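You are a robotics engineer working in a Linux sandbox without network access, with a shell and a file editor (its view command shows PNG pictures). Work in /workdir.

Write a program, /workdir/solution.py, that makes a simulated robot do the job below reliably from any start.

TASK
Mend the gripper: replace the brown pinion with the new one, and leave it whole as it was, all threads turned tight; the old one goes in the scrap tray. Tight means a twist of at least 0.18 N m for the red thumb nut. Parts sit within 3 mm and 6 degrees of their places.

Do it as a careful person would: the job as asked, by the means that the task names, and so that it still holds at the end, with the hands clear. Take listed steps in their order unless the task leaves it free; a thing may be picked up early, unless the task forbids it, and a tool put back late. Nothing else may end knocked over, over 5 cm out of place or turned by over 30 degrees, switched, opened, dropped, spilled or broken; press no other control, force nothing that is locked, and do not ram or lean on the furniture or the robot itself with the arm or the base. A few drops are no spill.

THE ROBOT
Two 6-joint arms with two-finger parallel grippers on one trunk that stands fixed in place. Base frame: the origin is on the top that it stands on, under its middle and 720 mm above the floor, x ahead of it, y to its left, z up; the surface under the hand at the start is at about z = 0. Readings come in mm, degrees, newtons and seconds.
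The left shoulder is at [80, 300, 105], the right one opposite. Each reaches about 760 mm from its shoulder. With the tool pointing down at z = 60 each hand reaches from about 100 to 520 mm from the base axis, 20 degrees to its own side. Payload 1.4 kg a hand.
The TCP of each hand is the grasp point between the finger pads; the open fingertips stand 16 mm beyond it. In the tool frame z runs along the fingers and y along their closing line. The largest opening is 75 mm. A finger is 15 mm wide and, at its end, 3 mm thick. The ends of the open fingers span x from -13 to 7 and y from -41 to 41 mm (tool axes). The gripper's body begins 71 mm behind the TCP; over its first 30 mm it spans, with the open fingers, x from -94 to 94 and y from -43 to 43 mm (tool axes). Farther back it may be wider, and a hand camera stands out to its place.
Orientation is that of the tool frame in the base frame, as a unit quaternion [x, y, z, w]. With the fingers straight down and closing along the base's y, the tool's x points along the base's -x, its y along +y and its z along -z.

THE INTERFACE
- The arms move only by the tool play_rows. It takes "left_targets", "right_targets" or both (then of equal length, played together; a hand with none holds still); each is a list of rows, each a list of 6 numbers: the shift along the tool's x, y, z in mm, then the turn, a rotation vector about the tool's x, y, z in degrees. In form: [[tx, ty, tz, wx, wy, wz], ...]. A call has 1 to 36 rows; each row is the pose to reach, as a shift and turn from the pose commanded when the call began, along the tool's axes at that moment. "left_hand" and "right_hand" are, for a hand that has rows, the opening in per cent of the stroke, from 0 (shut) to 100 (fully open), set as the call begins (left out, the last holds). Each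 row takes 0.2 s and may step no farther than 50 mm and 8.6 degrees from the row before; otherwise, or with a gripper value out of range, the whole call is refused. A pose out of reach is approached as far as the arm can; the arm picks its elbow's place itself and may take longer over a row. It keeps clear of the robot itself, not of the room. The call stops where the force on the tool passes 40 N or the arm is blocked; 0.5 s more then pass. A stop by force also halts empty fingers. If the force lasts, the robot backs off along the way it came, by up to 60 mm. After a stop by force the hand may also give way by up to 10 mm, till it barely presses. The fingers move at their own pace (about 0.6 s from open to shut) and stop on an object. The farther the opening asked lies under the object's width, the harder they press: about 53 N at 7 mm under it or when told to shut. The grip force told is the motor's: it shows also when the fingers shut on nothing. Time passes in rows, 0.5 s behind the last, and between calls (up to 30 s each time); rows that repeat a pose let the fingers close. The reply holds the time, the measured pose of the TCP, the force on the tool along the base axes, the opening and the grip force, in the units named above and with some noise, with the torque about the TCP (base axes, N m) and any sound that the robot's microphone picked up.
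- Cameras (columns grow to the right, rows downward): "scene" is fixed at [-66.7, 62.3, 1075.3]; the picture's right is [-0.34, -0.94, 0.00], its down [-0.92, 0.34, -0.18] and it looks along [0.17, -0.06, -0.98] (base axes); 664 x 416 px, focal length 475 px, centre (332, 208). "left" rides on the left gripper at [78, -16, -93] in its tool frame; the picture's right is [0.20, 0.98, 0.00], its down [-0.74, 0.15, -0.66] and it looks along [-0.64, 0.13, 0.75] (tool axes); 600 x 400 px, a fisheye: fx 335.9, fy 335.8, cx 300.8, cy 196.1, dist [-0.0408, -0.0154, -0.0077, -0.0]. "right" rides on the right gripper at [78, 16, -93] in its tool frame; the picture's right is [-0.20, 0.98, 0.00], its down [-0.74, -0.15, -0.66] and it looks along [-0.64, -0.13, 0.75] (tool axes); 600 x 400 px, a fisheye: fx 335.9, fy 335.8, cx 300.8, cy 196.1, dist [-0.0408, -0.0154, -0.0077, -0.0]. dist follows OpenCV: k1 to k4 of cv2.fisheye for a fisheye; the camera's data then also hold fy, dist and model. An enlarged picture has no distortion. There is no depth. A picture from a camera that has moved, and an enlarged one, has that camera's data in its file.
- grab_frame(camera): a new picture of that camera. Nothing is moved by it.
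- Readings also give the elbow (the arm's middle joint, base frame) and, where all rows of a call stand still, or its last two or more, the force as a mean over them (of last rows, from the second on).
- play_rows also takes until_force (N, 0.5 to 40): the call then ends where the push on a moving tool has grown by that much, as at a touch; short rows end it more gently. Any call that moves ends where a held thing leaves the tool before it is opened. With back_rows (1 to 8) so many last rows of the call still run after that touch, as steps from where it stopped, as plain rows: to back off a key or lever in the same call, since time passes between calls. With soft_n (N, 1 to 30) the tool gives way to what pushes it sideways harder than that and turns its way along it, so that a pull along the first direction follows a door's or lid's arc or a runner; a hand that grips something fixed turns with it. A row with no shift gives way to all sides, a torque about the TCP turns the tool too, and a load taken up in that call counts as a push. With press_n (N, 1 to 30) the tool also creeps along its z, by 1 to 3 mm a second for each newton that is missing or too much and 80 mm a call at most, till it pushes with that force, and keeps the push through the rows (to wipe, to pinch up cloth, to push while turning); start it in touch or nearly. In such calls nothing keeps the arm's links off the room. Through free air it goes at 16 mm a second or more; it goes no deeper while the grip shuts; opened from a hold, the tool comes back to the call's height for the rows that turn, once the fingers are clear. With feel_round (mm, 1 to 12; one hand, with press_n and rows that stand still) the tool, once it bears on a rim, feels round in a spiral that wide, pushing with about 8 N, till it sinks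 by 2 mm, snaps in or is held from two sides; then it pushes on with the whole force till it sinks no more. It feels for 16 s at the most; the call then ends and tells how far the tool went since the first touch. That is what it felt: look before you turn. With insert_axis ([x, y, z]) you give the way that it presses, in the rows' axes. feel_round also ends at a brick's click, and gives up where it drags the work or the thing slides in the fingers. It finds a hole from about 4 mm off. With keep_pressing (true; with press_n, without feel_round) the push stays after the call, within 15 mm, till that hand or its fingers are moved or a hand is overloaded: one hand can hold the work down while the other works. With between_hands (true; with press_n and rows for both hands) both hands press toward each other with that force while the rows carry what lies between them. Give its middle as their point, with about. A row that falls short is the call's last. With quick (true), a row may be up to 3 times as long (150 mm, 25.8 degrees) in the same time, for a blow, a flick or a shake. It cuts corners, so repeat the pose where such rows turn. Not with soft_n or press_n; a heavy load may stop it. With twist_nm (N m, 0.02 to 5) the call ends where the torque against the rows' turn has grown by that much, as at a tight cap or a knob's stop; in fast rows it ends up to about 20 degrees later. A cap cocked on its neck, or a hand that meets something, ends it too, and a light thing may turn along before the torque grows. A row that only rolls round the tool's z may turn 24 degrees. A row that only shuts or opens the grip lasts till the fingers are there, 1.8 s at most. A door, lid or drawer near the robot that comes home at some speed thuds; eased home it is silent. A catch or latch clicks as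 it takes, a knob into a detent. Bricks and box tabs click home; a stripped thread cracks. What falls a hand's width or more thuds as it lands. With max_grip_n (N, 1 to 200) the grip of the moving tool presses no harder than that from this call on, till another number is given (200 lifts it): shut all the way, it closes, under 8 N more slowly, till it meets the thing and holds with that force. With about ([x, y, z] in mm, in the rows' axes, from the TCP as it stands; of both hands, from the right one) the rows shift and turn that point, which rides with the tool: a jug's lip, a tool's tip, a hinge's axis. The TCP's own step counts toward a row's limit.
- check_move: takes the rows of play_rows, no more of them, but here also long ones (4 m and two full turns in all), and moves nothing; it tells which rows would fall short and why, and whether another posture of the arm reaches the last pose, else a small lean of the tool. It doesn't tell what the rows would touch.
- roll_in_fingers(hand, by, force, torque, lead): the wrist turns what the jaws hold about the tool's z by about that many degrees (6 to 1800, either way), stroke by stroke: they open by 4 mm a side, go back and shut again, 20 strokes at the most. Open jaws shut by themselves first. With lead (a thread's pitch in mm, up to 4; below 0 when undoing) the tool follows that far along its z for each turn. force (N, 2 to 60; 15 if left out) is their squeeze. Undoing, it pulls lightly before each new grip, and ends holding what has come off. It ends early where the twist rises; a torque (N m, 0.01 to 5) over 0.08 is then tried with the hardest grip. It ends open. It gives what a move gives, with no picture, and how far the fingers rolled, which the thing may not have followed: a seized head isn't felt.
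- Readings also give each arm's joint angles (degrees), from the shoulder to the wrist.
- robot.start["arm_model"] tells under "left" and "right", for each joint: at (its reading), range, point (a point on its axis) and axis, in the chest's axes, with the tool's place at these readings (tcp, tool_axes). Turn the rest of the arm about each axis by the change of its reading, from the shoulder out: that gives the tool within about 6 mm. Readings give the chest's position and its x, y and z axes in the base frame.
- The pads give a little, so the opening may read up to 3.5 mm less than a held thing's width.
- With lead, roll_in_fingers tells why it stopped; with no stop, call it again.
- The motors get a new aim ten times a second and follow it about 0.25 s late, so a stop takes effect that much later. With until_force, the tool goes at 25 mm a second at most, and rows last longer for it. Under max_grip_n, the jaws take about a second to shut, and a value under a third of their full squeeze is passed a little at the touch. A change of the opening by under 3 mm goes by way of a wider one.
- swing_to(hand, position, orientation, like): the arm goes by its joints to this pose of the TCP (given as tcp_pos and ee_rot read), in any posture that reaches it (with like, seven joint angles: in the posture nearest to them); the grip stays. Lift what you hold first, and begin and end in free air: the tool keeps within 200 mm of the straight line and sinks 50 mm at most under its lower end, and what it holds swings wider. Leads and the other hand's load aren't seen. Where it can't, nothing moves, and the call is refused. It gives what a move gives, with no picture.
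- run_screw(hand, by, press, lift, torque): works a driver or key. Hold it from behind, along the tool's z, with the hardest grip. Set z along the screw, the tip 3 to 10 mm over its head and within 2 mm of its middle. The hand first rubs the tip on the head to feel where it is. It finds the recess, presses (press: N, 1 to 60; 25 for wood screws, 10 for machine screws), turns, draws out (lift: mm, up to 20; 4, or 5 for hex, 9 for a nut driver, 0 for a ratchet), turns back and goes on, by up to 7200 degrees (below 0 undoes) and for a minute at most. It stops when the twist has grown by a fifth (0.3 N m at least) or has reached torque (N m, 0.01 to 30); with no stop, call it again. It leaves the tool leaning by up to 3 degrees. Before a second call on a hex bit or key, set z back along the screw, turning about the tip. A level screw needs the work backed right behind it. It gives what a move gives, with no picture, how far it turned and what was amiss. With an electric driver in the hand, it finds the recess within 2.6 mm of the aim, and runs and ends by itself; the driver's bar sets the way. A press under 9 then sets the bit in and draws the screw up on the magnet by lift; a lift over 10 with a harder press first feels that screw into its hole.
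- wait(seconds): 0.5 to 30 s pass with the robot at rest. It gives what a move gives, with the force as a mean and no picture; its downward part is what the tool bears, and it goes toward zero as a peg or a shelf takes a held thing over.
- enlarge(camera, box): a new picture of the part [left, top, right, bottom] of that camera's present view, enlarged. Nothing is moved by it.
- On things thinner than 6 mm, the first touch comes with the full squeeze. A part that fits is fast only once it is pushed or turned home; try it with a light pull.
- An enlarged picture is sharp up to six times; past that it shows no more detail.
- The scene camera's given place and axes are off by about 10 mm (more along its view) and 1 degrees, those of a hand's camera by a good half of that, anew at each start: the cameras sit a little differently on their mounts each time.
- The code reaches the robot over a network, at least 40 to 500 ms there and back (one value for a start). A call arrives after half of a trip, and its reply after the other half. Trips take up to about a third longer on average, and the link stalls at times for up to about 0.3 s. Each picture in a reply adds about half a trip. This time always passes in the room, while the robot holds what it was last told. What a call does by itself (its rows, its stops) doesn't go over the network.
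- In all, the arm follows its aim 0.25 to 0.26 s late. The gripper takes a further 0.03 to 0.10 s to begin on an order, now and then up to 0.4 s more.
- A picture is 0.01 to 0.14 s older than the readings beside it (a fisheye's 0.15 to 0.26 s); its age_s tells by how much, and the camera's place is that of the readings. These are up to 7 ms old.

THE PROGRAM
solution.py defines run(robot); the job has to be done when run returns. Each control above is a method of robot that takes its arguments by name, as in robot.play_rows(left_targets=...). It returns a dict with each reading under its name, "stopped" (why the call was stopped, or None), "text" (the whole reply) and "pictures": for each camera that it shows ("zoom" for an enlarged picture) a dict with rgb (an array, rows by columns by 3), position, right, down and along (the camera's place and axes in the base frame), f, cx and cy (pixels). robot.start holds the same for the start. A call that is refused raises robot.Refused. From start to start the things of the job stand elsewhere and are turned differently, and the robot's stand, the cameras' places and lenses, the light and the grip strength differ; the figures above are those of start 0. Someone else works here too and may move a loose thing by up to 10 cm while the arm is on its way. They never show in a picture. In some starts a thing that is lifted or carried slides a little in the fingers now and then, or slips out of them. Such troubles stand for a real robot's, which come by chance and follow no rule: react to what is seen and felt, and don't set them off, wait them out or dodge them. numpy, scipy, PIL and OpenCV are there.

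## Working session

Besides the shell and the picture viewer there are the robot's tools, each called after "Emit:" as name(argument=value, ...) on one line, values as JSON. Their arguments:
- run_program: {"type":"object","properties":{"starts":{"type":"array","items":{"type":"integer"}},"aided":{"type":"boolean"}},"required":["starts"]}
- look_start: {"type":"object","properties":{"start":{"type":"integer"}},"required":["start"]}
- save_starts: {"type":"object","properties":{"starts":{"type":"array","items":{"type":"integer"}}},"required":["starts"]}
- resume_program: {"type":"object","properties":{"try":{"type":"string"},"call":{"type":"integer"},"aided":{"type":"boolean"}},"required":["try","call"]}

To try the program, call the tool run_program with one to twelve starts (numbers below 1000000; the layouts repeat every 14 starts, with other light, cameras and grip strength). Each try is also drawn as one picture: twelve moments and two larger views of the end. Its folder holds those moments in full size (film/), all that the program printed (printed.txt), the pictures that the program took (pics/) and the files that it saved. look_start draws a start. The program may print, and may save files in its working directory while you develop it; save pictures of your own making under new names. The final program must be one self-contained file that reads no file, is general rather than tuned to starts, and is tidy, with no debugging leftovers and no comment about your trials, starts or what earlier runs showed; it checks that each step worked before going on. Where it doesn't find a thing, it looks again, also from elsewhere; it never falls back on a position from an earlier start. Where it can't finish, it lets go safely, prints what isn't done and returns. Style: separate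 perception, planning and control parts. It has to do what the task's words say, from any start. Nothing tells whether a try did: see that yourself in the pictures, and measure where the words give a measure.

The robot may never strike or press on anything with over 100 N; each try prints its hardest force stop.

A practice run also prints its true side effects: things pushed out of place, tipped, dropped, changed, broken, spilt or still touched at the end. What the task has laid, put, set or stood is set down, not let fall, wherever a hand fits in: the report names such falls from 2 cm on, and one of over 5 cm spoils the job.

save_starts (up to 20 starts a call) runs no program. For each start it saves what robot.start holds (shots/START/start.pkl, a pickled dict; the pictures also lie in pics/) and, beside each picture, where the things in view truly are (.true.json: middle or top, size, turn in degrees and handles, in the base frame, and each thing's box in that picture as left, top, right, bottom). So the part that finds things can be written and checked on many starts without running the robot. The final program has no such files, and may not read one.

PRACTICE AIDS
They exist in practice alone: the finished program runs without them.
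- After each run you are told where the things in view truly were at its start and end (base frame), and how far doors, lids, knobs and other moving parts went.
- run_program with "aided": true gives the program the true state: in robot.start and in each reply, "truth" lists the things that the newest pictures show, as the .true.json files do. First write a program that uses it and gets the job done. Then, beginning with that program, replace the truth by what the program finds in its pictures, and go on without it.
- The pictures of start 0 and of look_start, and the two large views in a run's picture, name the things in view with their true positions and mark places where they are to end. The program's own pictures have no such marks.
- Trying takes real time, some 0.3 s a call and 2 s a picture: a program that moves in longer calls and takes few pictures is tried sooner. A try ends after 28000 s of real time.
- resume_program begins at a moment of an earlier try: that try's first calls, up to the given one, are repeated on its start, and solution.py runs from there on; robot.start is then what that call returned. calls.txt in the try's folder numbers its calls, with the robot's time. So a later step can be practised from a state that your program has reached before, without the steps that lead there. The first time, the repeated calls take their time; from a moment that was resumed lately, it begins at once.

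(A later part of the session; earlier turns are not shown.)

```bash
cd /workdir && wc -l src/*.py && cat src/a_geometry.py src/b_parts.py
```

```text
   242 src/a_geometry.py
   211 src/b_parts.py
   239 src/c_view.py
   169 src/d_kinematics.py
   335 src/e_finding.py
   244 src/f_arm.py
   261 src/g_planning.py
   185 src/h_looking.py
   459 src/i_handling.py
   220 src/j_screwing.py
   229 src/k_job.py
  2794 total
"""Mend the rack-and-pinion gripper: swap its brown pinion for the new one.

Lengths are in mm and angles in degrees; poses are 4x4 matrices.
"""
import copy
import functools
import re

import cv2
import numpy as np
from scipy.spatial import ConvexHull
from scipy.spatial.transform import Rotation


# =============================================================================
# Geometry
# =============================================================================

def pose(position=(0, 0, 0), turn=(0, 0, 0)):
    """Pose from a position and a rotation vector."""
    matrix = np.eye(4)
    matrix[:3, :3] = Rotation.from_rotvec(np.array(turn, float), degrees=True).as_matrix()
    matrix[:3, 3] = position
    return matrix


def flat(x=0.0, y=0.0, z=0.0, yaw=0.0):
    """Level pose."""
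    return pose((x, y, z), (0, 0, yaw))


def inverse(matrix):
    result = np.eye(4)
    result[:3, :3] = matrix[:3, :3].T
    result[:3, 3] = -matrix[:3, :3].T @ matrix[:3, 3]
    return result


def apply(matrix, points):
    return np.asarray(points, float) @ matrix[:3, :3].T + matrix[:3, 3]


def six(matrix):
    """Position and rotation vector of a pose, as six numbers."""
    return np.r_[matrix[:3, 3], Rotation.from_matrix(matrix[:3, :3]).as_rotvec(degrees=True)]


def unsix(numbers):
    return pose(numbers[:3], numbers[3:])


def yaw_of(matrix):
    return float(np.degrees(np.arctan2(matrix[1, 0], matrix[0, 0])))


def levelled(matrix):
    """The same place and turn, standing on the bench."""
    return flat(matrix[0, 3], matrix[1, 3], 0, yaw_of(matrix))


def distance(first, second):
    return float(np.linalg.norm(first[:2, 3] - second[:2, 3]))


def tilt_of(matrix):
    return float(np.degrees(np.arccos(np.clip(matrix[2, 2], -1, 1))))


def angle_between(first, second):
    return float(np.linalg.norm(six(inverse(first) @ second)[3:]))


def wrap(angle, period=360.0):
    return (angle + period / 2) % period - period / 2


def unit(vectors):
    return vectors / np.maximum(np.linalg.norm(vectors, axis=-1, keepdims=True), 1e-9)


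def facing(position, direction):
    """A pose whose z points in a direction."""
    x = unit(np.cross(direction, np.eye(3)[np.argmin(np.abs(direction))]))
    matrix = pose(position)
    matrix[:3, :3] = np.c_[x, np.cross(unit(direction), x), unit(direction)]
    return matrix


DOWN = np.diag([-1.0, 1.0, -1.0, 1.0])


def hand_at(x, y, z, yaw, lean=0.0):
    """The tool pointing down. Its camera looks toward yaw, and lean swings the fingers that way."""
    return flat(x, y, z, yaw) @ pose(turn=(0, -lean, 0)) @ DOWN


def heading_of(tool):
    return yaw_of(tool @ DOWN)


def rectangle(x0, x1, y0, y1):
    return np.array([[x0, y0], [x1, y0], [x1, y1], [x0, y1]], float)


def circle(radius, x=0.0, y=0.0, count=24):
    angles = np.arange(count) * 2 * np.pi / count
    return np.c_[x + radius * np.cos(angles), y + radius * np.sin(angles)]


def rounded(half_x, half_y, radius):
    points = []
    for quarter, (sx, sy) in enumerate(((1, 1), (-1, 1), (-1, -1), (1, -1))):
        angles = np.radians(quarter * 90 + np.linspace(0, 90, 6))
        points.append(np.c_[sx * (half_x - radius) + radius * np.cos(angles),
                            sy * (half_y - radius) + radius * np.sin(angles)])
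    return np.vstack(points)


def at_height(outline, z):
    return np.c_[outline, np.full(len(outline), float(z))]


class Shape:
    """The edges of a part, to be found in pictures, and convex solids that hide what is behind."""

    def __init__(self):
        self.edges = np.zeros((0, 4, 3))    # both ends, then the normals of the two faces
        self.sharp = np.zeros(0, bool)      # an edge that isn't sharp shows only as a silhouette
        self.solids = []
        self.corners = np.zeros((0, 3))

    def add_edges(self, start, end, first, second, sharp=True):
        edges = np.stack(np.broadcast_arrays(start, end, first, second), axis=1)
        self.edges = np.concatenate([self.edges, edges])
        self.sharp = np.r_[self.sharp, np.broadcast_to(sharp, len(edges))]

    def add_solid(self, points):
        self.solids.append(np.unique(ConvexHull(points).equations.round(6), axis=0))
        self.corners = np.vstack([self.corners, points])

    def add_loft(self, lower, upper, rims="lu", sides=True, solid=True):
        """The body between two rings, which run anticlockwise as seen from beyond the upper one."""
        lower, upper = np.asarray(lower, float), np.asarray(upper, float)
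        next_lower, next_upper = np.roll(lower, -1, 0), np.roll(upper, -1, 0)
        walls = unit(np.cross(next_upper - lower, upper - next_lower))
        axis = unit(np.cross(upper - upper.mean(0), next_upper - upper.mean(0)).sum(0))
        axis = axis * np.sign(axis @ (upper.mean(0) - lower.mean(0)))
        if "l" in rims:
            self.add_edges(lower, next_lower, walls, -axis)
        if "u" in rims:
            self.add_edges(upper, next_upper, walls, axis)
        if sides:
            before = np.roll(walls, 1, 0)
            self.add_edges(lower, upper, walls, before, (walls * before).sum(1) < 0.6)
        if solid:
            self.add_solid(np.vstack([lower, upper]))

    def add_prism(self, outline, z0, z1, **options):
        self.add_loft(at_height(outline, z0), at_height(outline, z1), **options)

    def add_box(self, x0, x1, y0, y1, z0, z1, **options):
        self.add_prism(rectangle(min(x0, x1), max(x0, x1), min(y0, y1), max(y0, y1)), z0, z1, **options)

    def add_block(self, x0, x1, y0, y1, z0, z1):
        """A box that hides things and has no edges of its own."""
        self.add_box(x0, x1, y0, y1, z0, z1, rims="", sides=False)

    def add_rim(self, outline, z):
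        """The rim of a hole in a face that looks up."""
        ring = at_height(outline, z)
        up = np.array([0.0, 0.0, 1.0])
        self.add_edges(ring, np.roll(ring, -1, 0), up, up)

    def placed(self, matrix):
        turn = matrix[:3, :3]
        result = Shape()
        result.edges = self.edges @ turn.T
        result.edges[:, :2] += matrix[:3, 3]
        result.sharp = self.sharp
        back = inverse(matrix)
        result.solids = [planes @ back for planes in self.solids]
        result.corners = apply(matrix, self.corners)
        return result

    def __add__(self, other):
        result = Shape()
        result.edges = np.concatenate([self.edges, other.edges])
        result.sharp = np.r_[self.sharp, other.sharp]
        result.solids = self.solids + other.solids
        result.corners = np.vstack([self.corners, other.corners])
        return result

    def outline(self, spacing=15.0):
        """Points all along the edges."""
        counts = np.ceil(np.linalg.norm(self.edges[:, 1] - self.edges[:, 0], axis=1) / spacing).astype(int)
        shares = np.concatenate([np.arange(count) / count for count in counts])
        return self.points(np.repeat(np.arange(len(counts)), counts), shares)[0]

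    def filling(self, spacing):
        """Points all through the solids."""
        marks = [np.arange(low + spacing / 2, high, spacing) for low, high in zip(self.corners.min(0), self.corners.max(0))]
        points = np.stack(np.meshgrid(*marks), -1).reshape(-1, 3)
        return points[self.contains(points)]

    def _planes(self):
        """The faces of all solids, and the number of each solid's first one."""
        return np.vstack(self.solids), np.cumsum([0] + [len(solid) for solid in self.solids[:-1]])

    def contains(self, points, grow=0.0):
        """Which points lie in the solids."""
        if not self.solids:
            return np.zeros(len(points), bool)
        planes, first = self._planes()
        return (np.maximum.reduceat(points @ planes[:, :3].T + planes[:, 3], first, axis=1) < grow).any(1)

    def samples(self, eye, spacing):
        """Edge numbers and places along them, for the edges that may show from the eye."""
        start, end, first, second = self.edges.transpose(1, 0, 2)
        sight = unit(eye - (start + end) / 2)
        facing_a, facing_b = (first * sight).sum(1) > 0, (second * sight).sum(1) > 0
        shown = np.flatnonzero(np.where(self.sharp, facing_a | facing_b, facing_a != facing_b))
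        lengths = np.linalg.norm(np.cross(end - start, sight), axis=1)[shown] / spacing
        marks = np.r_[0, np.cumsum(lengths)]
        spots = np.arange(0.5, marks[-1])
        index = np.searchsorted(marks, spots) - 1
        return shown[index], (spots - marks[index]) / lengths[index]

    def points(self, index, share):
        start, end = self.edges[index, 0], self.edges[index, 1]
        return start + (end - start) * share[:, None], unit(end - start)

    def hides(self, eye, points, grow=-0.15):
        """Which points lie behind or inside the solids, as seen from the eye."""
        if not self.solids or not len(points):
            return np.zeros(len(points), bool)
        planes, first = self._planes()
        slope = (points - eye) @ planes[:, :3].T
        slope[np.abs(slope) < 1e-9] = 1e-9
        crossing = (grow - planes[:, :3] @ eye - planes[:, 3]) / slope
        enter = np.maximum.reduceat(np.where(slope < 0, crossing, 0.0), first, axis=1)
        leave = np.minimum.reduceat(np.where(slope > 0, crossing, 1.0), first, axis=1)
        return (enter < leave).any(1)
from a_geometry import *  # DEV


# =============================================================================
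# The parts. The gripper's frame has its origin on the bench under the pinion, x toward a stud.
# =============================================================================

FLOOR = 28.0
SHAFT_TOP = 38.0
RIM = 44.95
STUD_X = 58.0
STUD_TOP = 61.0
PINION_HEIGHT = 9.7
JAW_HEIGHT = 47.85
COVER_FOOT = 45.0
COVER_TOP = 53.0
NUT_HEIGHT = 31.8
PAD = 11.0      # along the tool's z, the middle of the fingertips' hold
TRAY_FLOOR = 4.0


@functools.lru_cache(maxsize=64)
def finger_shape(opening):
    """The robot's two fingers, in the tool frame."""
    shape = Shape()
    sections = (((-5.95, 0.13, 14.4), (5.6, 0.13, 14.4), (5.6, 2.9, 14.4), (-5.95, 2.2, 14.4)),
                ((-22.5, 0.36, -5), (5.7, 1.49, -12.6), (5.7, 7.66, -12.6), (-22.5, 4, -5)),
                ((-50.8, 2.39, -36), (5.9, 2.96, -42), (5.9, 19.8, -42), (-50.8, 8, -36)))
    for side in (1, -1):
        rings = [((np.array(ring) + (0, opening / 2, 0)) * (1, side, 1))[::side] for ring in sections]
        shape.add_loft(rings[1], rings[0], rims="u")
        shape.add_loft(rings[2], rings[1], rims="")
    shape.sharp[:] = False
    return shape


@functools.lru_cache(maxsize=64)
def finger_points(opening):
    return finger_shape(opening).outline(4)


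def hand_shape(opening):
    """The fingers with the carriage behind them."""
    carriage = Shape()
    carriage.add_block(-60, 6, -62, 62, -100, -50)
    return finger_shape(opening) + carriage


@functools.lru_cache(maxsize=64)
def hand_points(opening):
    """Points on the underside of the hand, its camera and the wrist, in the tool frame."""
    rail = [(x, y, -71) for x in (-94, -60, -25, 10) for y in (-85, -50, -17, 17, 50, 85)]
    camera = [(x, y, -75) for x in (60, 95) for y in (-30, 0, 30)]
    wrist = [at_height(circle(65, -44, count=8), z) for z in (-170, -240)]
    return np.vstack([finger_shape(opening).corners, rail, camera, *wrist])


def nut_shape():
    shape = Shape()
    angles = np.arange(48) * 2 * np.pi / 48
    radius = 12.18 + 0.76 * np.cos(8 * angles)
    shape.add_prism(np.c_[radius * np.cos(angles), radius * np.sin(angles)], 21.25, NUT_HEIGHT, solid=False)
    shape.add_prism(circle(11.9, count=12), 21.25, NUT_HEIGHT, rims="", sides=False)
    shape.add_rim(circle(3.32), NUT_HEIGHT)
    shape.add_prism(circle(7.41), 0, 21.25, rims="l")
    return shape


def cover_shape():
    shape = Shape()
    shape.add_prism(rounded(69.08, 29.03, 5.2), 0.4, 7.6, solid=False)
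    shape.add_rim(rectangle(-41.27, 41.27, -10.41, 10.41), 7.6)
    for side in (1, -1):
        shape.add_block(-66, 66, side * 10.41, side * 29.03, 0.4, 7.6)
        shape.add_block(side * 41.27, side * 69.08, -26, 26, 0.4, 7.6)
        shape.add_box(-37.86, 37.86, side * 17.89, side * 21.98, 7.6, 16.23, rims="u")
        shape.add_rim(circle(3.7, side * STUD_X, count=16), 7.6)
    return shape


def body_shape():
    shape = Shape()
    shape.add_box(-70.1, 70.1, -32.05, 32.05, 22.9, RIM, solid=False)
    shape.add_block(-70, 70, -31.5, 31.5, 23.4, FLOOR)
    shape.add_prism(rounded(48, 27.8, 4), 2, 22.9, rims="l")
    shape.add_rim(rectangle(-42, 42, -29.8, 29.8), RIM)
    shape.add_rim(rectangle(-40.4, 40.4, -28.4, 28.4), 42.9)
    for side in (1, -1):
        end_wall = ((40.4, FLOOR), (40.4, 42.9), (42, RIM), (70.1, RIM), (70.1, FLOOR))
        side_wall = ((28.4, FLOOR), (28.4, 42.9), (29.8, RIM), (32.05, RIM), (32.05, FLOOR))
        shape.add_solid(np.array([(side * x, y, z) for x, z in end_wall for y in (-32.05, 32.05)]))
        shape.add_solid(np.array([(x, side * y, z) for y, z in side_wall for x in (-45, 45)]))
        shape.add_box(side * 33.6, side * 40.3, -12.25, 12.25, FLOOR, 35.3, rims="u")
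        shape.add_prism(circle(3.05, side * STUD_X, count=16), RIM, STUD_TOP - 1, rims="")
        shape.add_prism(circle(2.0, side * STUD_X, count=16), STUD_TOP - 1, STUD_TOP, rims="u", sides=False)
    foot, shoulder, tip = (at_height(rectangle(-half, half, -half, half), z)
                           for half, z in ((4, FLOOR), (4, 35.5), (3.06, SHAFT_TOP)))
    shape.add_loft(foot, shoulder, rims="l")
    shape.add_loft(shoulder, tip)
    return shape


def pinion_shape():
    shape = Shape()
    tooth = np.array([(11.8, -1.89), (15, -1.67), (17.38, -0.64), (17.38, 0.64), (15, 1.67), (11.8, 1.89)])
    teeth = [apply(flat(yaw=30 * i), at_height(tooth, 0))[:, :2] for i in range(12)]
    for outline in teeth + [circle(11.8, count=12)]:
        shape.add_prism(outline, 0, PINION_HEIGHT, rims="", sides=False)
    shape.add_prism(np.vstack(teeth), 0, PINION_HEIGHT, solid=False)
    shape.add_rim(rectangle(-4.32, 4.32, -4.32, 4.32), PINION_HEIGHT)
    return shape


def jaw_shape():
    """A jaw, with the pinion's axis as its origin when it stands fully open."""
    shape = Shape()
    shape.add_box(-39.75, 15.3, 13.22, 28.1, 10.3, 16.25)
    shape.add_box(-39.75, 15.3, 18, 28.1, 0, 10.3, rims="l")
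    shape.add_block(-39.75, -30.1, 8, 14, 10.5, 16.25)
    foot, knee, top = (at_height(rectangle(x, -30.13, -6.03, 9.08), z)
                       for x, z in ((-39.75, 10.5), (-39.75, 24.4), (-34.8, JAW_HEIGHT)))
    shape.add_loft(foot, knee, rims="l")
    shape.add_loft(knee, top, rims="u")
    pad = np.array([(-30.13, y, z) for y, z in rectangle(-5.05, 8.14, 27.8, 47.55)])
    shape.add_edges(pad, np.roll(pad, -1, 0), (1.0, 0, 0), (1.0, 0, 0))
    return shape


def tray_shape():
    shape = Shape()
    shape.add_prism(rounded(65, 45, 11), 0, 28, solid=False)
    for side in (1, -1):
        shape.add_block(-55, 55, side * 42, side * 45, 0, 28)
        shape.add_block(side * 62, side * 65, -35, 35, 0, 28)
    return shape


def leaflet_shape():
    """The stand that shows how the gripper is built: x points back from the middle of its front edge."""
    shape = Shape()
    shape.add_solid(np.array([(x, y, z) for x, z in ((0, 0), (135, 265), (193, 0)) for y in (-210, 210)]))
    return shape


def pinches(middle, direction, width, cost=0.0):
    """Tool poses all round a line along which the fingertips can close on a thing, each with its width and cost."""
    line = facing(middle, np.array(direction, float)) @ pose(turn=(90, 0, 0))
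    return [(line @ pose(turn=(0, roll, 0)) @ flat(0, 0, -PAD, flip), width, cost)
            for roll in np.arange(0, 360, 7.5) for flip in (0, 180)]


def pinches_round(height, angles, width):
    """The same across something round."""
    return [pinch for angle in angles for pinch in pinches((0, 0, height), flat(yaw=angle)[:3, 0], width)]


def pinches_aslant(half, height, angle, cost):
    """The same across the long edges of a plate that is tilted by an angle."""
    side, line = np.sign(angle), pose(turn=(angle, 0, 0))[:3, 1]
    width = 2 * (half * line[1] + height * abs(line[2]))
    return pinches((0, side * half, height) - side * line * width / 2, line, width, cost)


class Kind:
    """A sort of thing. A patch of one of its colours lies at that height and spans about that size."""

    def __init__(self, shape, period, colours, face, size, width=0.0, spare=0.0, grips=(), catches=(), other_grips=()):
        self.shape, self.period = shape, period     # it looks the same after a turn by its period
        self.turns = range(0, 360, period)
        self.colours, self.face, self.size = colours.split(), face, size
        self.tints = self.colours   # all that may show on it, the most telling last
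        self.width = width          # between the fingers
        self.spare = spare          # opening beyond the width, on the fingers' way round it
        self.opening = width + spare
        self.grips = grips          # tool poses in the thing's frame that serve in the gripper too
        self.catches = catches      # heights over its seat at which it meets something on the way in
        self.other_grips = other_grips      # with their widths and costs, for however it lies
        self.middle = (shape.corners.max(0) + shape.corners.min(0)) / 2
        self.radius = np.linalg.norm(shape.corners - self.middle, axis=1).max()
        self.filling = np.random.default_rng(0).permutation(shape.filling(self.radius / 18))[:2000]

    def nearest(self, placed, other):
        """Of the poses that look like the first, the one that is turned least from the other."""
        return min((placed @ flat(yaw=turn) for turn in range(0, 360, self.period)),
                   key=lambda turned: angle_between(turned, other))


LEAFLET = leaflet_shape()
BODY = Kind(body_shape(), 180, "grey dark", 40, (144, 72))
TRAY = Kind(tray_shape(), 180, "red", 22, (132, 92))
NUT = Kind(nut_shape(), 45, "red", 28, (27, 25), 24, 18,
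           [hand_at(0, 0, 36, yaw) for yaw in range(0, 360, 15)], (2.0,),
           pinches_round(26.5, range(0, 180, 15), 24))
NUT.tints = ["yellow", "brown", "red"]
COVER = Kind(cover_shape(), 180, "grey white", 8, (140, 62), 45, 9,
             [hand_at(0, 0, 24.5, yaw) for yaw in (0, 180)], (30.5, 15.9),
             pinches((0, 0, 13), (0, 1, 0), 45) + pinches((0, 0, 4), (0, 1, 0), 58, 2)
             + pinches_aslant(29, 4, 14, 5) + pinches_aslant(29, 4, -14, 5)
             + pinches((0, 20, 8.3), (0, 0, 1), 16, 9) + pinches((0, -20, 8.3), (0, 0, 1), 16, 9))
COVER.turns = [0]   # it goes back the way round that it was
COVER.tints = ["grey", "light"]
JAW = Kind(jaw_shape(), 360, "yellow", 20, (60, 40), 14.5, 13.5,
           [hand_at(-34, 1.5, 48.4, yaw) for yaw in (180, 0)], (16.7, 9.6),
           pinches((-34, 1.5, 37.4), (0, 1, 0), 14.5) + pinches((-35, 1.5, 24), (0, 1, 0), 14.5, 2)
           + pinches((-12, 20.6, 11), (0, 1, 0), 14.5, 4) + pinches((-12, 22, 8.1), (0, 0, 1), 16, 6)
           + pinches((-12.2, 21, 10), (1, 0, 0), 55, 8) + pinches((-35, 1.5, 21), (1, 0, 0), 9, 10))
NEW_PINION, OLD_PINION = (Kind(pinion_shape(), 90, colour, 8, (36, 34), 34, 9,
                               [hand_at(0, 0, 16.8, yaw) for yaw in (75, 105, 255, 285)], (9.8,),
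                               pinches_round(PINION_HEIGHT / 2, range(15, 180, 30), 34))
                          for colour in ("white", "brown"))
NEW_PINION.tints = ["grey", "light"]
```

```bash
cd /workdir && cat src/f_arm.py
```

```text
from e_finding import *  # DEV


# =============================================================================
# Control: moving one soft arm
# =============================================================================

class Setback(Exception):
    """A step did not work."""


class OutOfReach(Setback):
    """The hand can't get at a thing in any of the ways tried."""


class Arm:
    """Moves one arm to true poses, making up for the friction that holds each joint short of its aim."""

    FULL_OPENING = 75.0
    STIFFNESS = np.radians([80, 80, 80, 10, 10, 10])    # N m for each degree between a joint and its aim
    SCATTER = 0.15      # degrees by which a joint's resting place varies

    def __init__(self, robot, side):
        self.robot, self.side = robot, side
        self.chain = Chain(robot.start, side)
        self.calibration = Calibration(self.chain, side)
        self.lens = View(robot.start["pictures"][side])
        self.joints, self.play = self.chain.rest.copy(), 0.0
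        self._read(robot.start)
        self.aim = self.joints.copy()
        self.friction = np.array([0.25, 0.5, 0.55, 0.4, 0.35, 0.42])
        self.doubt = np.tile(np.diag([0.4, 0.08]) ** 2, (6, 1, 1))    # per joint: of aim and friction

    # ---- readings

    def _set_joints(self, joints):
        self.play = float(np.clip(self.play + (joints[0] - self.joints[0]) / 0.16, -1, 1))
        self.joints = joints

    def _read(self, reply):
        self.reply = reply
        self.opening = reply[self.side + "_gripper_width"]
        joints = np.array(reply[self.side + "_joint angles"])[self.chain.used]
        read = pose(reply[self.side + "_tcp_pos"], Rotation.from_quat(reply[self.side + "_ee_rot"]).as_rotvec(True))
        weight = np.array([12.0, 12, 12, 20, 20, 20])
        jacobian = self.chain.jacobian(joints) * weight[:, None]
        error = difference(read, self.chain.forward(joints)) * weight
        self._set_joints(joints + np.linalg.solve(jacobian.T @ jacobian + 900 * np.eye(6), jacobian.T @ error))

    @property
    def tool(self):
        return self.calibration.tool(self.joints, self.play)

    @property
    def camera(self):
        return self.tool @ self.calibration.mount()

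    @property
    def force(self):
        return np.array(self.reply.get(self.side + "_mean force", self.reply[self.side + "_force"]))

    @property
    def squeeze(self):
        return self.reply[self.side + "_gripper_force"]

    @property
    def twist(self):
        """The torque against a clockwise turn of the hand, less the last joint's friction."""
        return self.reply[self.side + "_ft_torque"][2] - self.friction[5] * self.STIFFNESS[5]

    def gap_to(self, target):
        return float(np.linalg.norm(target[:3, 3] - self.tool[:3, 3]))

    def snap(self, points=None):
        """A picture from the hand's camera: whole, or enlarged round the given points."""
        if points is None:
            picture = self.robot.grab_frame(camera=self.side)["pictures"][self.side]
        else:
            pixels = self.lens.project(apply(inverse(self.camera), points))
            middle, half = (pixels.max(0) + pixels.min(0)) / 2, np.maximum(np.ptp(pixels, axis=0) / 2 + 6, 65)
            low = np.clip(middle - half, 0, FISHEYE_SIZE - 130)
            high = np.clip(middle + half, low + 130, FISHEYE_SIZE)
            picture = self.robot.enlarge(camera=self.side, box=[int(v) for v in (*low, *high)])["pictures"]["zoom"]
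        view = View(picture)
        joints = self.chain.solve(view.given @ inverse(CAMERA_MOUNT[self.side]), self.joints)
        if joints is not None:
            self._set_joints(joints)
        return view

    # ---- single calls

    def joints_for(self, target, near=None):
        return self.chain.solve(target, near, self.calibration.tool)

    def can_follow(self, path):
        """How many of these joint readings the robot would reach, one after the other."""
        start = inverse(self.chain.forward(self.aim))
        rows = np.array([six(start @ self.chain.forward(joints)) for joints in path[:36]])
        for last, row in zip(rows, rows[1:]):
            if np.linalg.norm(row[3:] - last[3:]) > 180:    # past half a turn, go on the same way round
                row[3:] -= 360 * unit(row[3:])
        verdict = self.robot.check_move(**{self.side + "_targets": rows.tolist()}).get(self.side + " hand would fall short")
        return int(re.search(r"\d+", verdict)[0]) - 1 if verdict else len(path)

    def _rows_for(self, aims, pace):
        """Rows that lead through the aims, with more put in where a step would be too long."""
        start, rows, last = inverse(self.chain.forward(self.aim)), [], self.aim
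        for aim in aims:
            step = difference(self.chain.forward(aim), self.chain.forward(last)) / pace
            count = int(max(np.linalg.norm(step[:3]) / 45, np.linalg.norm(step[3:]) / 8)) + 1
            rows += [six(start @ self.chain.forward(last + (aim - last) * (i + 1) / count)) for i in range(count)]
            last = aim
        return np.array(rows).tolist()

    def play_aims(self, aims, opening=None, free=True, **options):
        """Play the joint aims as rows; free says that the hand touches nothing."""
        arguments = {self.side + "_targets": self._rows_for(aims, 3 if options.get("quick") else 1), **options}
        if opening is not None:
            arguments[self.side + "_hand"] = float(np.clip(100 * opening / self.FULL_OPENING, 0, 100))
        before = self.joints
        self._read(self.robot.play_rows(**arguments))
        if self.reply["stopped"] or "approached as far as" in self.reply["text"]:
            self.aim = self.joints.copy()
            self.doubt[:, 0, 0], self.doubt[:, 0, 1], self.doubt[:, 1, 0] = 1.0, 0.0, 0.0
            raise Setback(f"the arm stopped ({self.reply['stopped'] or 'out of reach'})")
        turned = self._last_turns([self.aim, *aims], self.joints - before)
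        self.aim = np.array(aims[-1], float)
        self.doubt[:, 0, 0] += 0.02 ** 2 + (0.003 * np.abs(self.joints - before).max()) ** 2
        if free:
            self._learn_friction(turned)

    def _last_turns(self, aims, moved):
        """How far each joint has turned since it last reversed."""
        run, reversed_ = np.zeros(6), np.zeros(6, bool)
        for step in np.diff(aims, axis=0):
            reverses = run * step < 0
            run, reversed_ = np.where(reverses, step, run + step), reversed_ | reverses
        return np.where(reversed_, np.sign(run) * np.maximum(np.abs(run) - 2 * self.friction - 0.2, 0), moved)

    def _learn_friction(self, moved):
        """A joint that has turned rests short of its aim by its friction, which tells of both."""
        for i in np.flatnonzero(np.abs(moved) > 0.15):
            slope = np.array([1.0, -np.sign(moved[i])])
            gain = self.doubt[i] @ slope / (slope @ self.doubt[i] @ slope + self.SCATTER ** 2)
            surprise = self.joints[i] - slope @ (self.aim[i], self.friction[i])
            self.aim[i] += gain[0] * surprise
            self.friction[i] += gain[1] * surprise
            self.doubt[i] -= np.outer(gain, slope @ self.doubt[i])

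    def pause(self):
        self.play_aims([self.aim] * 2, free=False)

    def grip(self, opening, force=40, expected=None):
        """Set the opening and wait for the fingers, with the aims back on the joints so that none of them creeps."""
        self.play_aims([self.joints.copy()] * 4, opening, free=False, max_grip_n=force)
        for _ in range(5):
            before = self.opening
            if abs(before - (expected or opening)) < 1.3:
                break
            self.pause()
            if abs(self.opening - before) < 0.3:
                break

    def shut_on(self, width, force=40):
        """Shut the fingers; whether they hold something of about that width."""
        self.grip(0, force, width)
        return abs(self.opening - width) < 3.5

    # ---- moves

    def leads(self, path):
        """Aims that draw the joints along a path, each ahead of its joint by the friction."""
        aims, lead, last = [], self.aim - self.joints, self.joints
        for joints in path:
            step = joints - last
            lead = lead + (self.friction * np.sign(step) - lead) * np.clip(np.abs(step) / 0.08, 0, 1)
            aims.append(joints + lead)
            last = joints
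        return aims

    def follow(self, path, opening=None, free=True, **options):
        """Go along a path of joint readings, one row each."""
        for first in range(0, len(path), 24):
            aims = self.leads(path[first:first + 24])
            self.play_aims(aims + aims[-1:], opening, free, **options)
            opening = None

    def line(self, target, step=25.0):
        """Joint readings along the straight line to the target."""
        start, path, joints = self.tool, [], self.joints
        change = six(inverse(start) @ target)
        count = int(np.ceil(max(np.linalg.norm(change[:3]) / step, np.linalg.norm(change[3:]) / 6.5, 1)))
        for i in range(1, count + 1):
            joints = self.joints_for(start @ unsix(change * i / count), joints)
            if not self.chain.within_limits(joints, 1.2):
                raise Setback("a pose was out of reach")
            path.append(joints)
        return path

    def move(self, target, step=25.0, **options):
        self.follow(self.line(target, step), **options)

    def swing(self, goal, **options):
        """Go to joint readings, all joints together."""
        if goal is None:
            raise Setback("a pose was out of reach")
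        shares = np.linspace(0, 1, 13)
        poses = [self.chain.forward(self.joints + (goal - self.joints) * share) for share in shares]
        steps = np.array([difference(a, b) for a, b in zip(poses, poses[1:])])
        count = int(np.ceil(12 * max(np.linalg.norm(steps[:, :3], axis=1).max() / 32,
                                     np.linalg.norm(steps[:, 3:], axis=1).max() / 6.5, 0.05)))
        self.follow([self.joints + (goal - self.joints) * (i + 1) / count for i in range(count)], **options)

    def settle(self, target, point=(0, 0, 0), across=0.4, height=0.8, turn=0.6, tries=8):
        """Nudge few joints at a time till a point of the tool is within these bounds of the target."""
        scale = 1 / np.array([across, across, height, turn, turn, turn])
        for attempt in range(tries + 1):
            error = difference(target, self.tool, point) * scale
            if max(np.linalg.norm(error[:2]), abs(error[2]), np.linalg.norm(error[3:])) < 1:
                return True
            if attempt == tries:
                return False
            step = self._best_nudge(self.chain.jacobian(self.joints, point) * scale[:, None], error)
            slack = np.zeros(6)
            slack[0] = 0.16 * (np.sign(step[0]) - self.play) * (step[0] != 0)
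            lead = np.sign(step) * np.maximum(self.friction - 0.08, np.sign(step) * (self.aim - self.joints))
            self.play_aims([self.joints + step + slack + lead] * 2)

    def _best_nudge(self, jacobian, error):
        """The joint steps that promise the least error, given that every joint that turns adds scatter."""
        best, least = np.zeros(6), np.inf
        for choice in range(1, 64):
            turning = np.array([choice >> i & 1 for i in range(6)], bool)
            part = jacobian[:, turning]
            step = np.linalg.solve(part.T @ part + 0.2 * np.eye(turning.sum()), part.T @ error)
            cost = ((error - part @ step) ** 2).sum() + 0.07 ** 2 * (part ** 2).sum() + 0.2 * step @ step
            if cost < least:
                best, least = np.zeros(6), cost
                best[turning] = step
        return best

    def lean_on(self, joints, force):
        """What to add to the aims so that the fingertips push with a force (N, base axes)."""
        return np.degrees(force @ self.chain.jacobian(joints, (0, 0, 11))[:3]) / 1000 / self.STIFFNESS
```

```bash
cd /workdir && cat src/k_job.py
```

```text
from j_screwing import *  # DEV
from harness import checkpoint  # DEV


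# =============================================================================
# The job
# =============================================================================

class Job:
    PATIENCE = 6    # setbacks that one step may have

    def __init__(self, robot):
        self.robot, self.site = robot, Site()
        self.handlers = {}
        self.main = self.handler = None     # the hand that does the work, and the one that is out now
        self.scrapper = None                # the hand that reaches the tray
        self.laid_out = False               # whether the new pinion has been seen to

    # ---- getting ready

    def hand(self, side):
        """One side's handler; the first time, it surveys its side of the bench."""
        if side not in self.handlers:
            self.handlers[side] = Handler(Arm(self.robot, side), self.site)
            self.handlers[side].survey()
            self.site.map_bench(self.handlers[side].sights, self.site.DOUBT if self.main else 0)
        return self.handlers[side]

    def remap(self):
        self.site.bare[:] = False
        self.site.map_bench(self.main.sights)
        self.site.find_leaflet()
        for handler in self.handlers.values():
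            self.site.map_bench(handler.sights, self.site.DOUBT)

    def other_side(self):
        return "left" if self.handler.arm.side == "right" else "right"

    def turn_to(self, side, thing=None):
        """Go on with the hand of that side; if it is to work, it learns its errors on the thing first."""
        if self.handler is not None and self.handler.arm.side != side:
            self.handler.retire()
        self.handler = self.hand(side)
        if thing is not None and not self.handler.calibrated:
            self.handler.calibrate(thing)

    def locate(self, thing):
        """Find a thing in the surveys of one side or both, or else by a search."""
        site = self.site
        thing.pose = site.spot(thing, self.handler.sights)
        if thing.pose is None:
            side = self.handler.arm.side
            if self.other_side() not in self.handlers:
                self.turn_to(self.other_side())
                self.turn_to(side)
            thing.pose = site.spot(thing, self.handlers[self.other_side()].sights)
        if thing.pose is None:
            self.handler.search(thing)

    def prepare(self, body):
        """Find the things, choose the hand and learn its errors."""
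        site = self.site
        if self.main is None:
            self.turn_to("right")
            self.locate(body)
            if body.pose[1, 3] > 0:
                self.turn_to("left")
                found = site.spot(body, self.handler.sights)
                body.pose = body.pose if found is None else found
            self.main = self.scrapper = self.handler
            self.remap()
        self.turn_to(self.main.arm.side, body)
        site.home = body.pose
        self.remap()
        for thing in (site.tray, site.new):
            self.locate(thing)
        self.remap()

    def make_room(self, body):
        """Shift the whole gripper a little if the hand couldn't turn round its nuts."""
        if self.main.planner.better_place() is not None:
            self.main.shift_body(self.main.planner.better_place)
        body.done = True

    # ---- the parts

    def fetch(self, part, wanted=None):
        """Pick a loose part up: with the hand that is out, else with the other one."""
        try:
            self.handler.pick_up(part, wanted)
        except OutOfReach:
            self.turn_to(self.other_side(), part)
            self.handler.pick_up(part)

    def park(self, part):
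        self.handler.put_down(part, shared=self.handler is not self.main)

    def lay_out(self, part):
        """While the bench is still clear, move a part that the hand can't take from above to where it can."""
        main = self.main
        if part.in_hand is None and main.planner.usual_grip(part, main.choose_grip(part), main.HOVER) is None:
            self.fetch(part)
        if part.in_hand is not None:
            self.park(part)
        self.laid_out = True

    def remove(self, part):
        site = self.site
        if part.fitted is not None:
            self.turn_to(self.main.arm.side)
            if part.kind is NUT:
                Screwer(self.main, part).unscrew()
            else:
                self.main.pull_out(part)
        if part is not site.old:
            return self.park(part)
        if part.in_hand is None and not site.in_tray(part.pose[:3, 3], -12):
            self.turn_to(self.scrapper.arm.side, part)
            self.fetch(part)
        if part.in_hand is not None:
            try:
                self.handler.scrap(part)
            except OutOfReach:
                self.handler.put_down(part, shared=True)
                self.turn_to(self.other_side(), part)
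                self.scrapper = self.handler
                return
        part.done = True

    def replace(self, part):
        main = self.main
        if part.in_hand is None:
            self.turn_to(main.arm.side)
        if part.pose is not None:
            self.fetch(part, main.choose_grip(part))
        elif part.fitted is not None and part.kind is NUT:
            return Screwer(main, part).resume()
        elif part.fitted is not None and not main.sits_right(part):
            main.pull_out(part)
        if part.in_hand is not None:
            if self.handler is not main or not main.holds_well(part):
                return self.park(part)
            if part.kind is NUT:
                return Screwer(main, part).start()
            main.fit_in(part)
        part.done = True

    def put_back(self, body):
        """Slide the gripper back to where it stood."""
        self.turn_to(self.main.arm.side)
        self.main.shift_body(lambda: self.site.home)
        self.site.home = None

    # ---- the order of work

    def steps_left(self):
        """What is still to do, in order: a description, a function and the thing to call it with."""
        site, steps = self.site, []
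        if site.tray.pose is None or (site.new.pose is None and not site.body.done):
            steps.append(("find the gripper, the new pinion and the tray", self.prepare, site.body))
        if not site.body.done:
            steps.append(("make room round the gripper", self.make_room, site.body))
        if not self.laid_out:
            steps.append((f"lay the {site.new.name} ready", self.lay_out, site.new))
        if not site.old.done:
            steps += [(f"take out the {part.name}", self.remove, part) for part in (*site.nuts, site.cover, *site.jaws)
                      if part.pose is None]
            steps.append((f"take the {site.old.name} to the tray", self.remove, site.old))
        steps += [(f"put in the {part.name}", self.replace, part)
                  for part in (site.new, *site.jaws[::-1], site.cover, *site.nuts[::-1]) if not part.done]
        strays = [part for part in site.strays() if part is not site.old or not site.in_tray(part.pose[:3, 3], -12)]
        if site.held is None:
            steps[:0] = [(f"pick up the {part.name}, which lies astray", self.fetch, part) for part in strays]
        elif steps[0][2] is not site.held:
            steps.insert(0, (f"put down the {site.held.name}", self.park, site.held))
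        if not steps and site.home is not None:
            if distance(site.home, site.body.pose) > 35 or abs(yaw_of(inverse(site.home) @ site.body.pose)) > 20:
                steps.append(("slide the gripper back to its place", self.put_back, site.body))
        return steps

    def recover(self, thing):
        """Get the hand clear after a setback, and see again where the part in work is."""
        if self.handler is not None:
            self.handler.get_clear()
        if thing is not self.site.body and thing.in_hand is None:
            if not self.handler.calibrated:
                self.turn_to(self.main.arm.side)
            self.handler.find_again(thing)

    def work(self):
        """Do step after step; a step that fails, or leads nowhere, is tried again a few times."""
        tries, troubled, last_trouble = {}, None, "it led nowhere"
        while steps := self.steps_left():
            description, action, thing = troubled or steps[0]
            checkpoint(self, description)  # DEV
            tries[thing, action] = tries.get((thing, action), 0) + 1
            if tries[thing, action] > 2 * self.PATIENCE:
                raise Setback(f"could not {description}: {last_trouble}")
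            try:
                if troubled:
                    self.recover(thing)
                    troubled = None
                else:
                    action(thing)
            except (Setback, self.robot.Refused, np.linalg.LinAlgError) as trouble:
                note('!! setback', description, '|', trouble, '|', tstr(self.robot.truth, None))  # DEV
                troubled, last_trouble = (description, action, thing), trouble

    def wind_up(self):
        """Put down what is still held, and take the hand out of the way."""
        handler = self.handler
        for attempt in (handler.get_clear, lambda: self.site.held and handler.put_down(self.site.held), handler.go_aloft):
            try:
                attempt()
            except (Setback, self.robot.Refused):
                pass


def run(robot):
    job = Job(robot)
    try:
        job.work()
        print("The gripper is mended, and the brown pinion is in the scrap tray.")
    except Exception as trouble:
        import traceback; note(traceback.format_exc())  # DEV
        print(f"Stopped: {trouble}.")
        print("Not done:", "; ".join(description for description, _, _ in job.steps_left()))
    if job.handler is not None:
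        job.wind_up()
```

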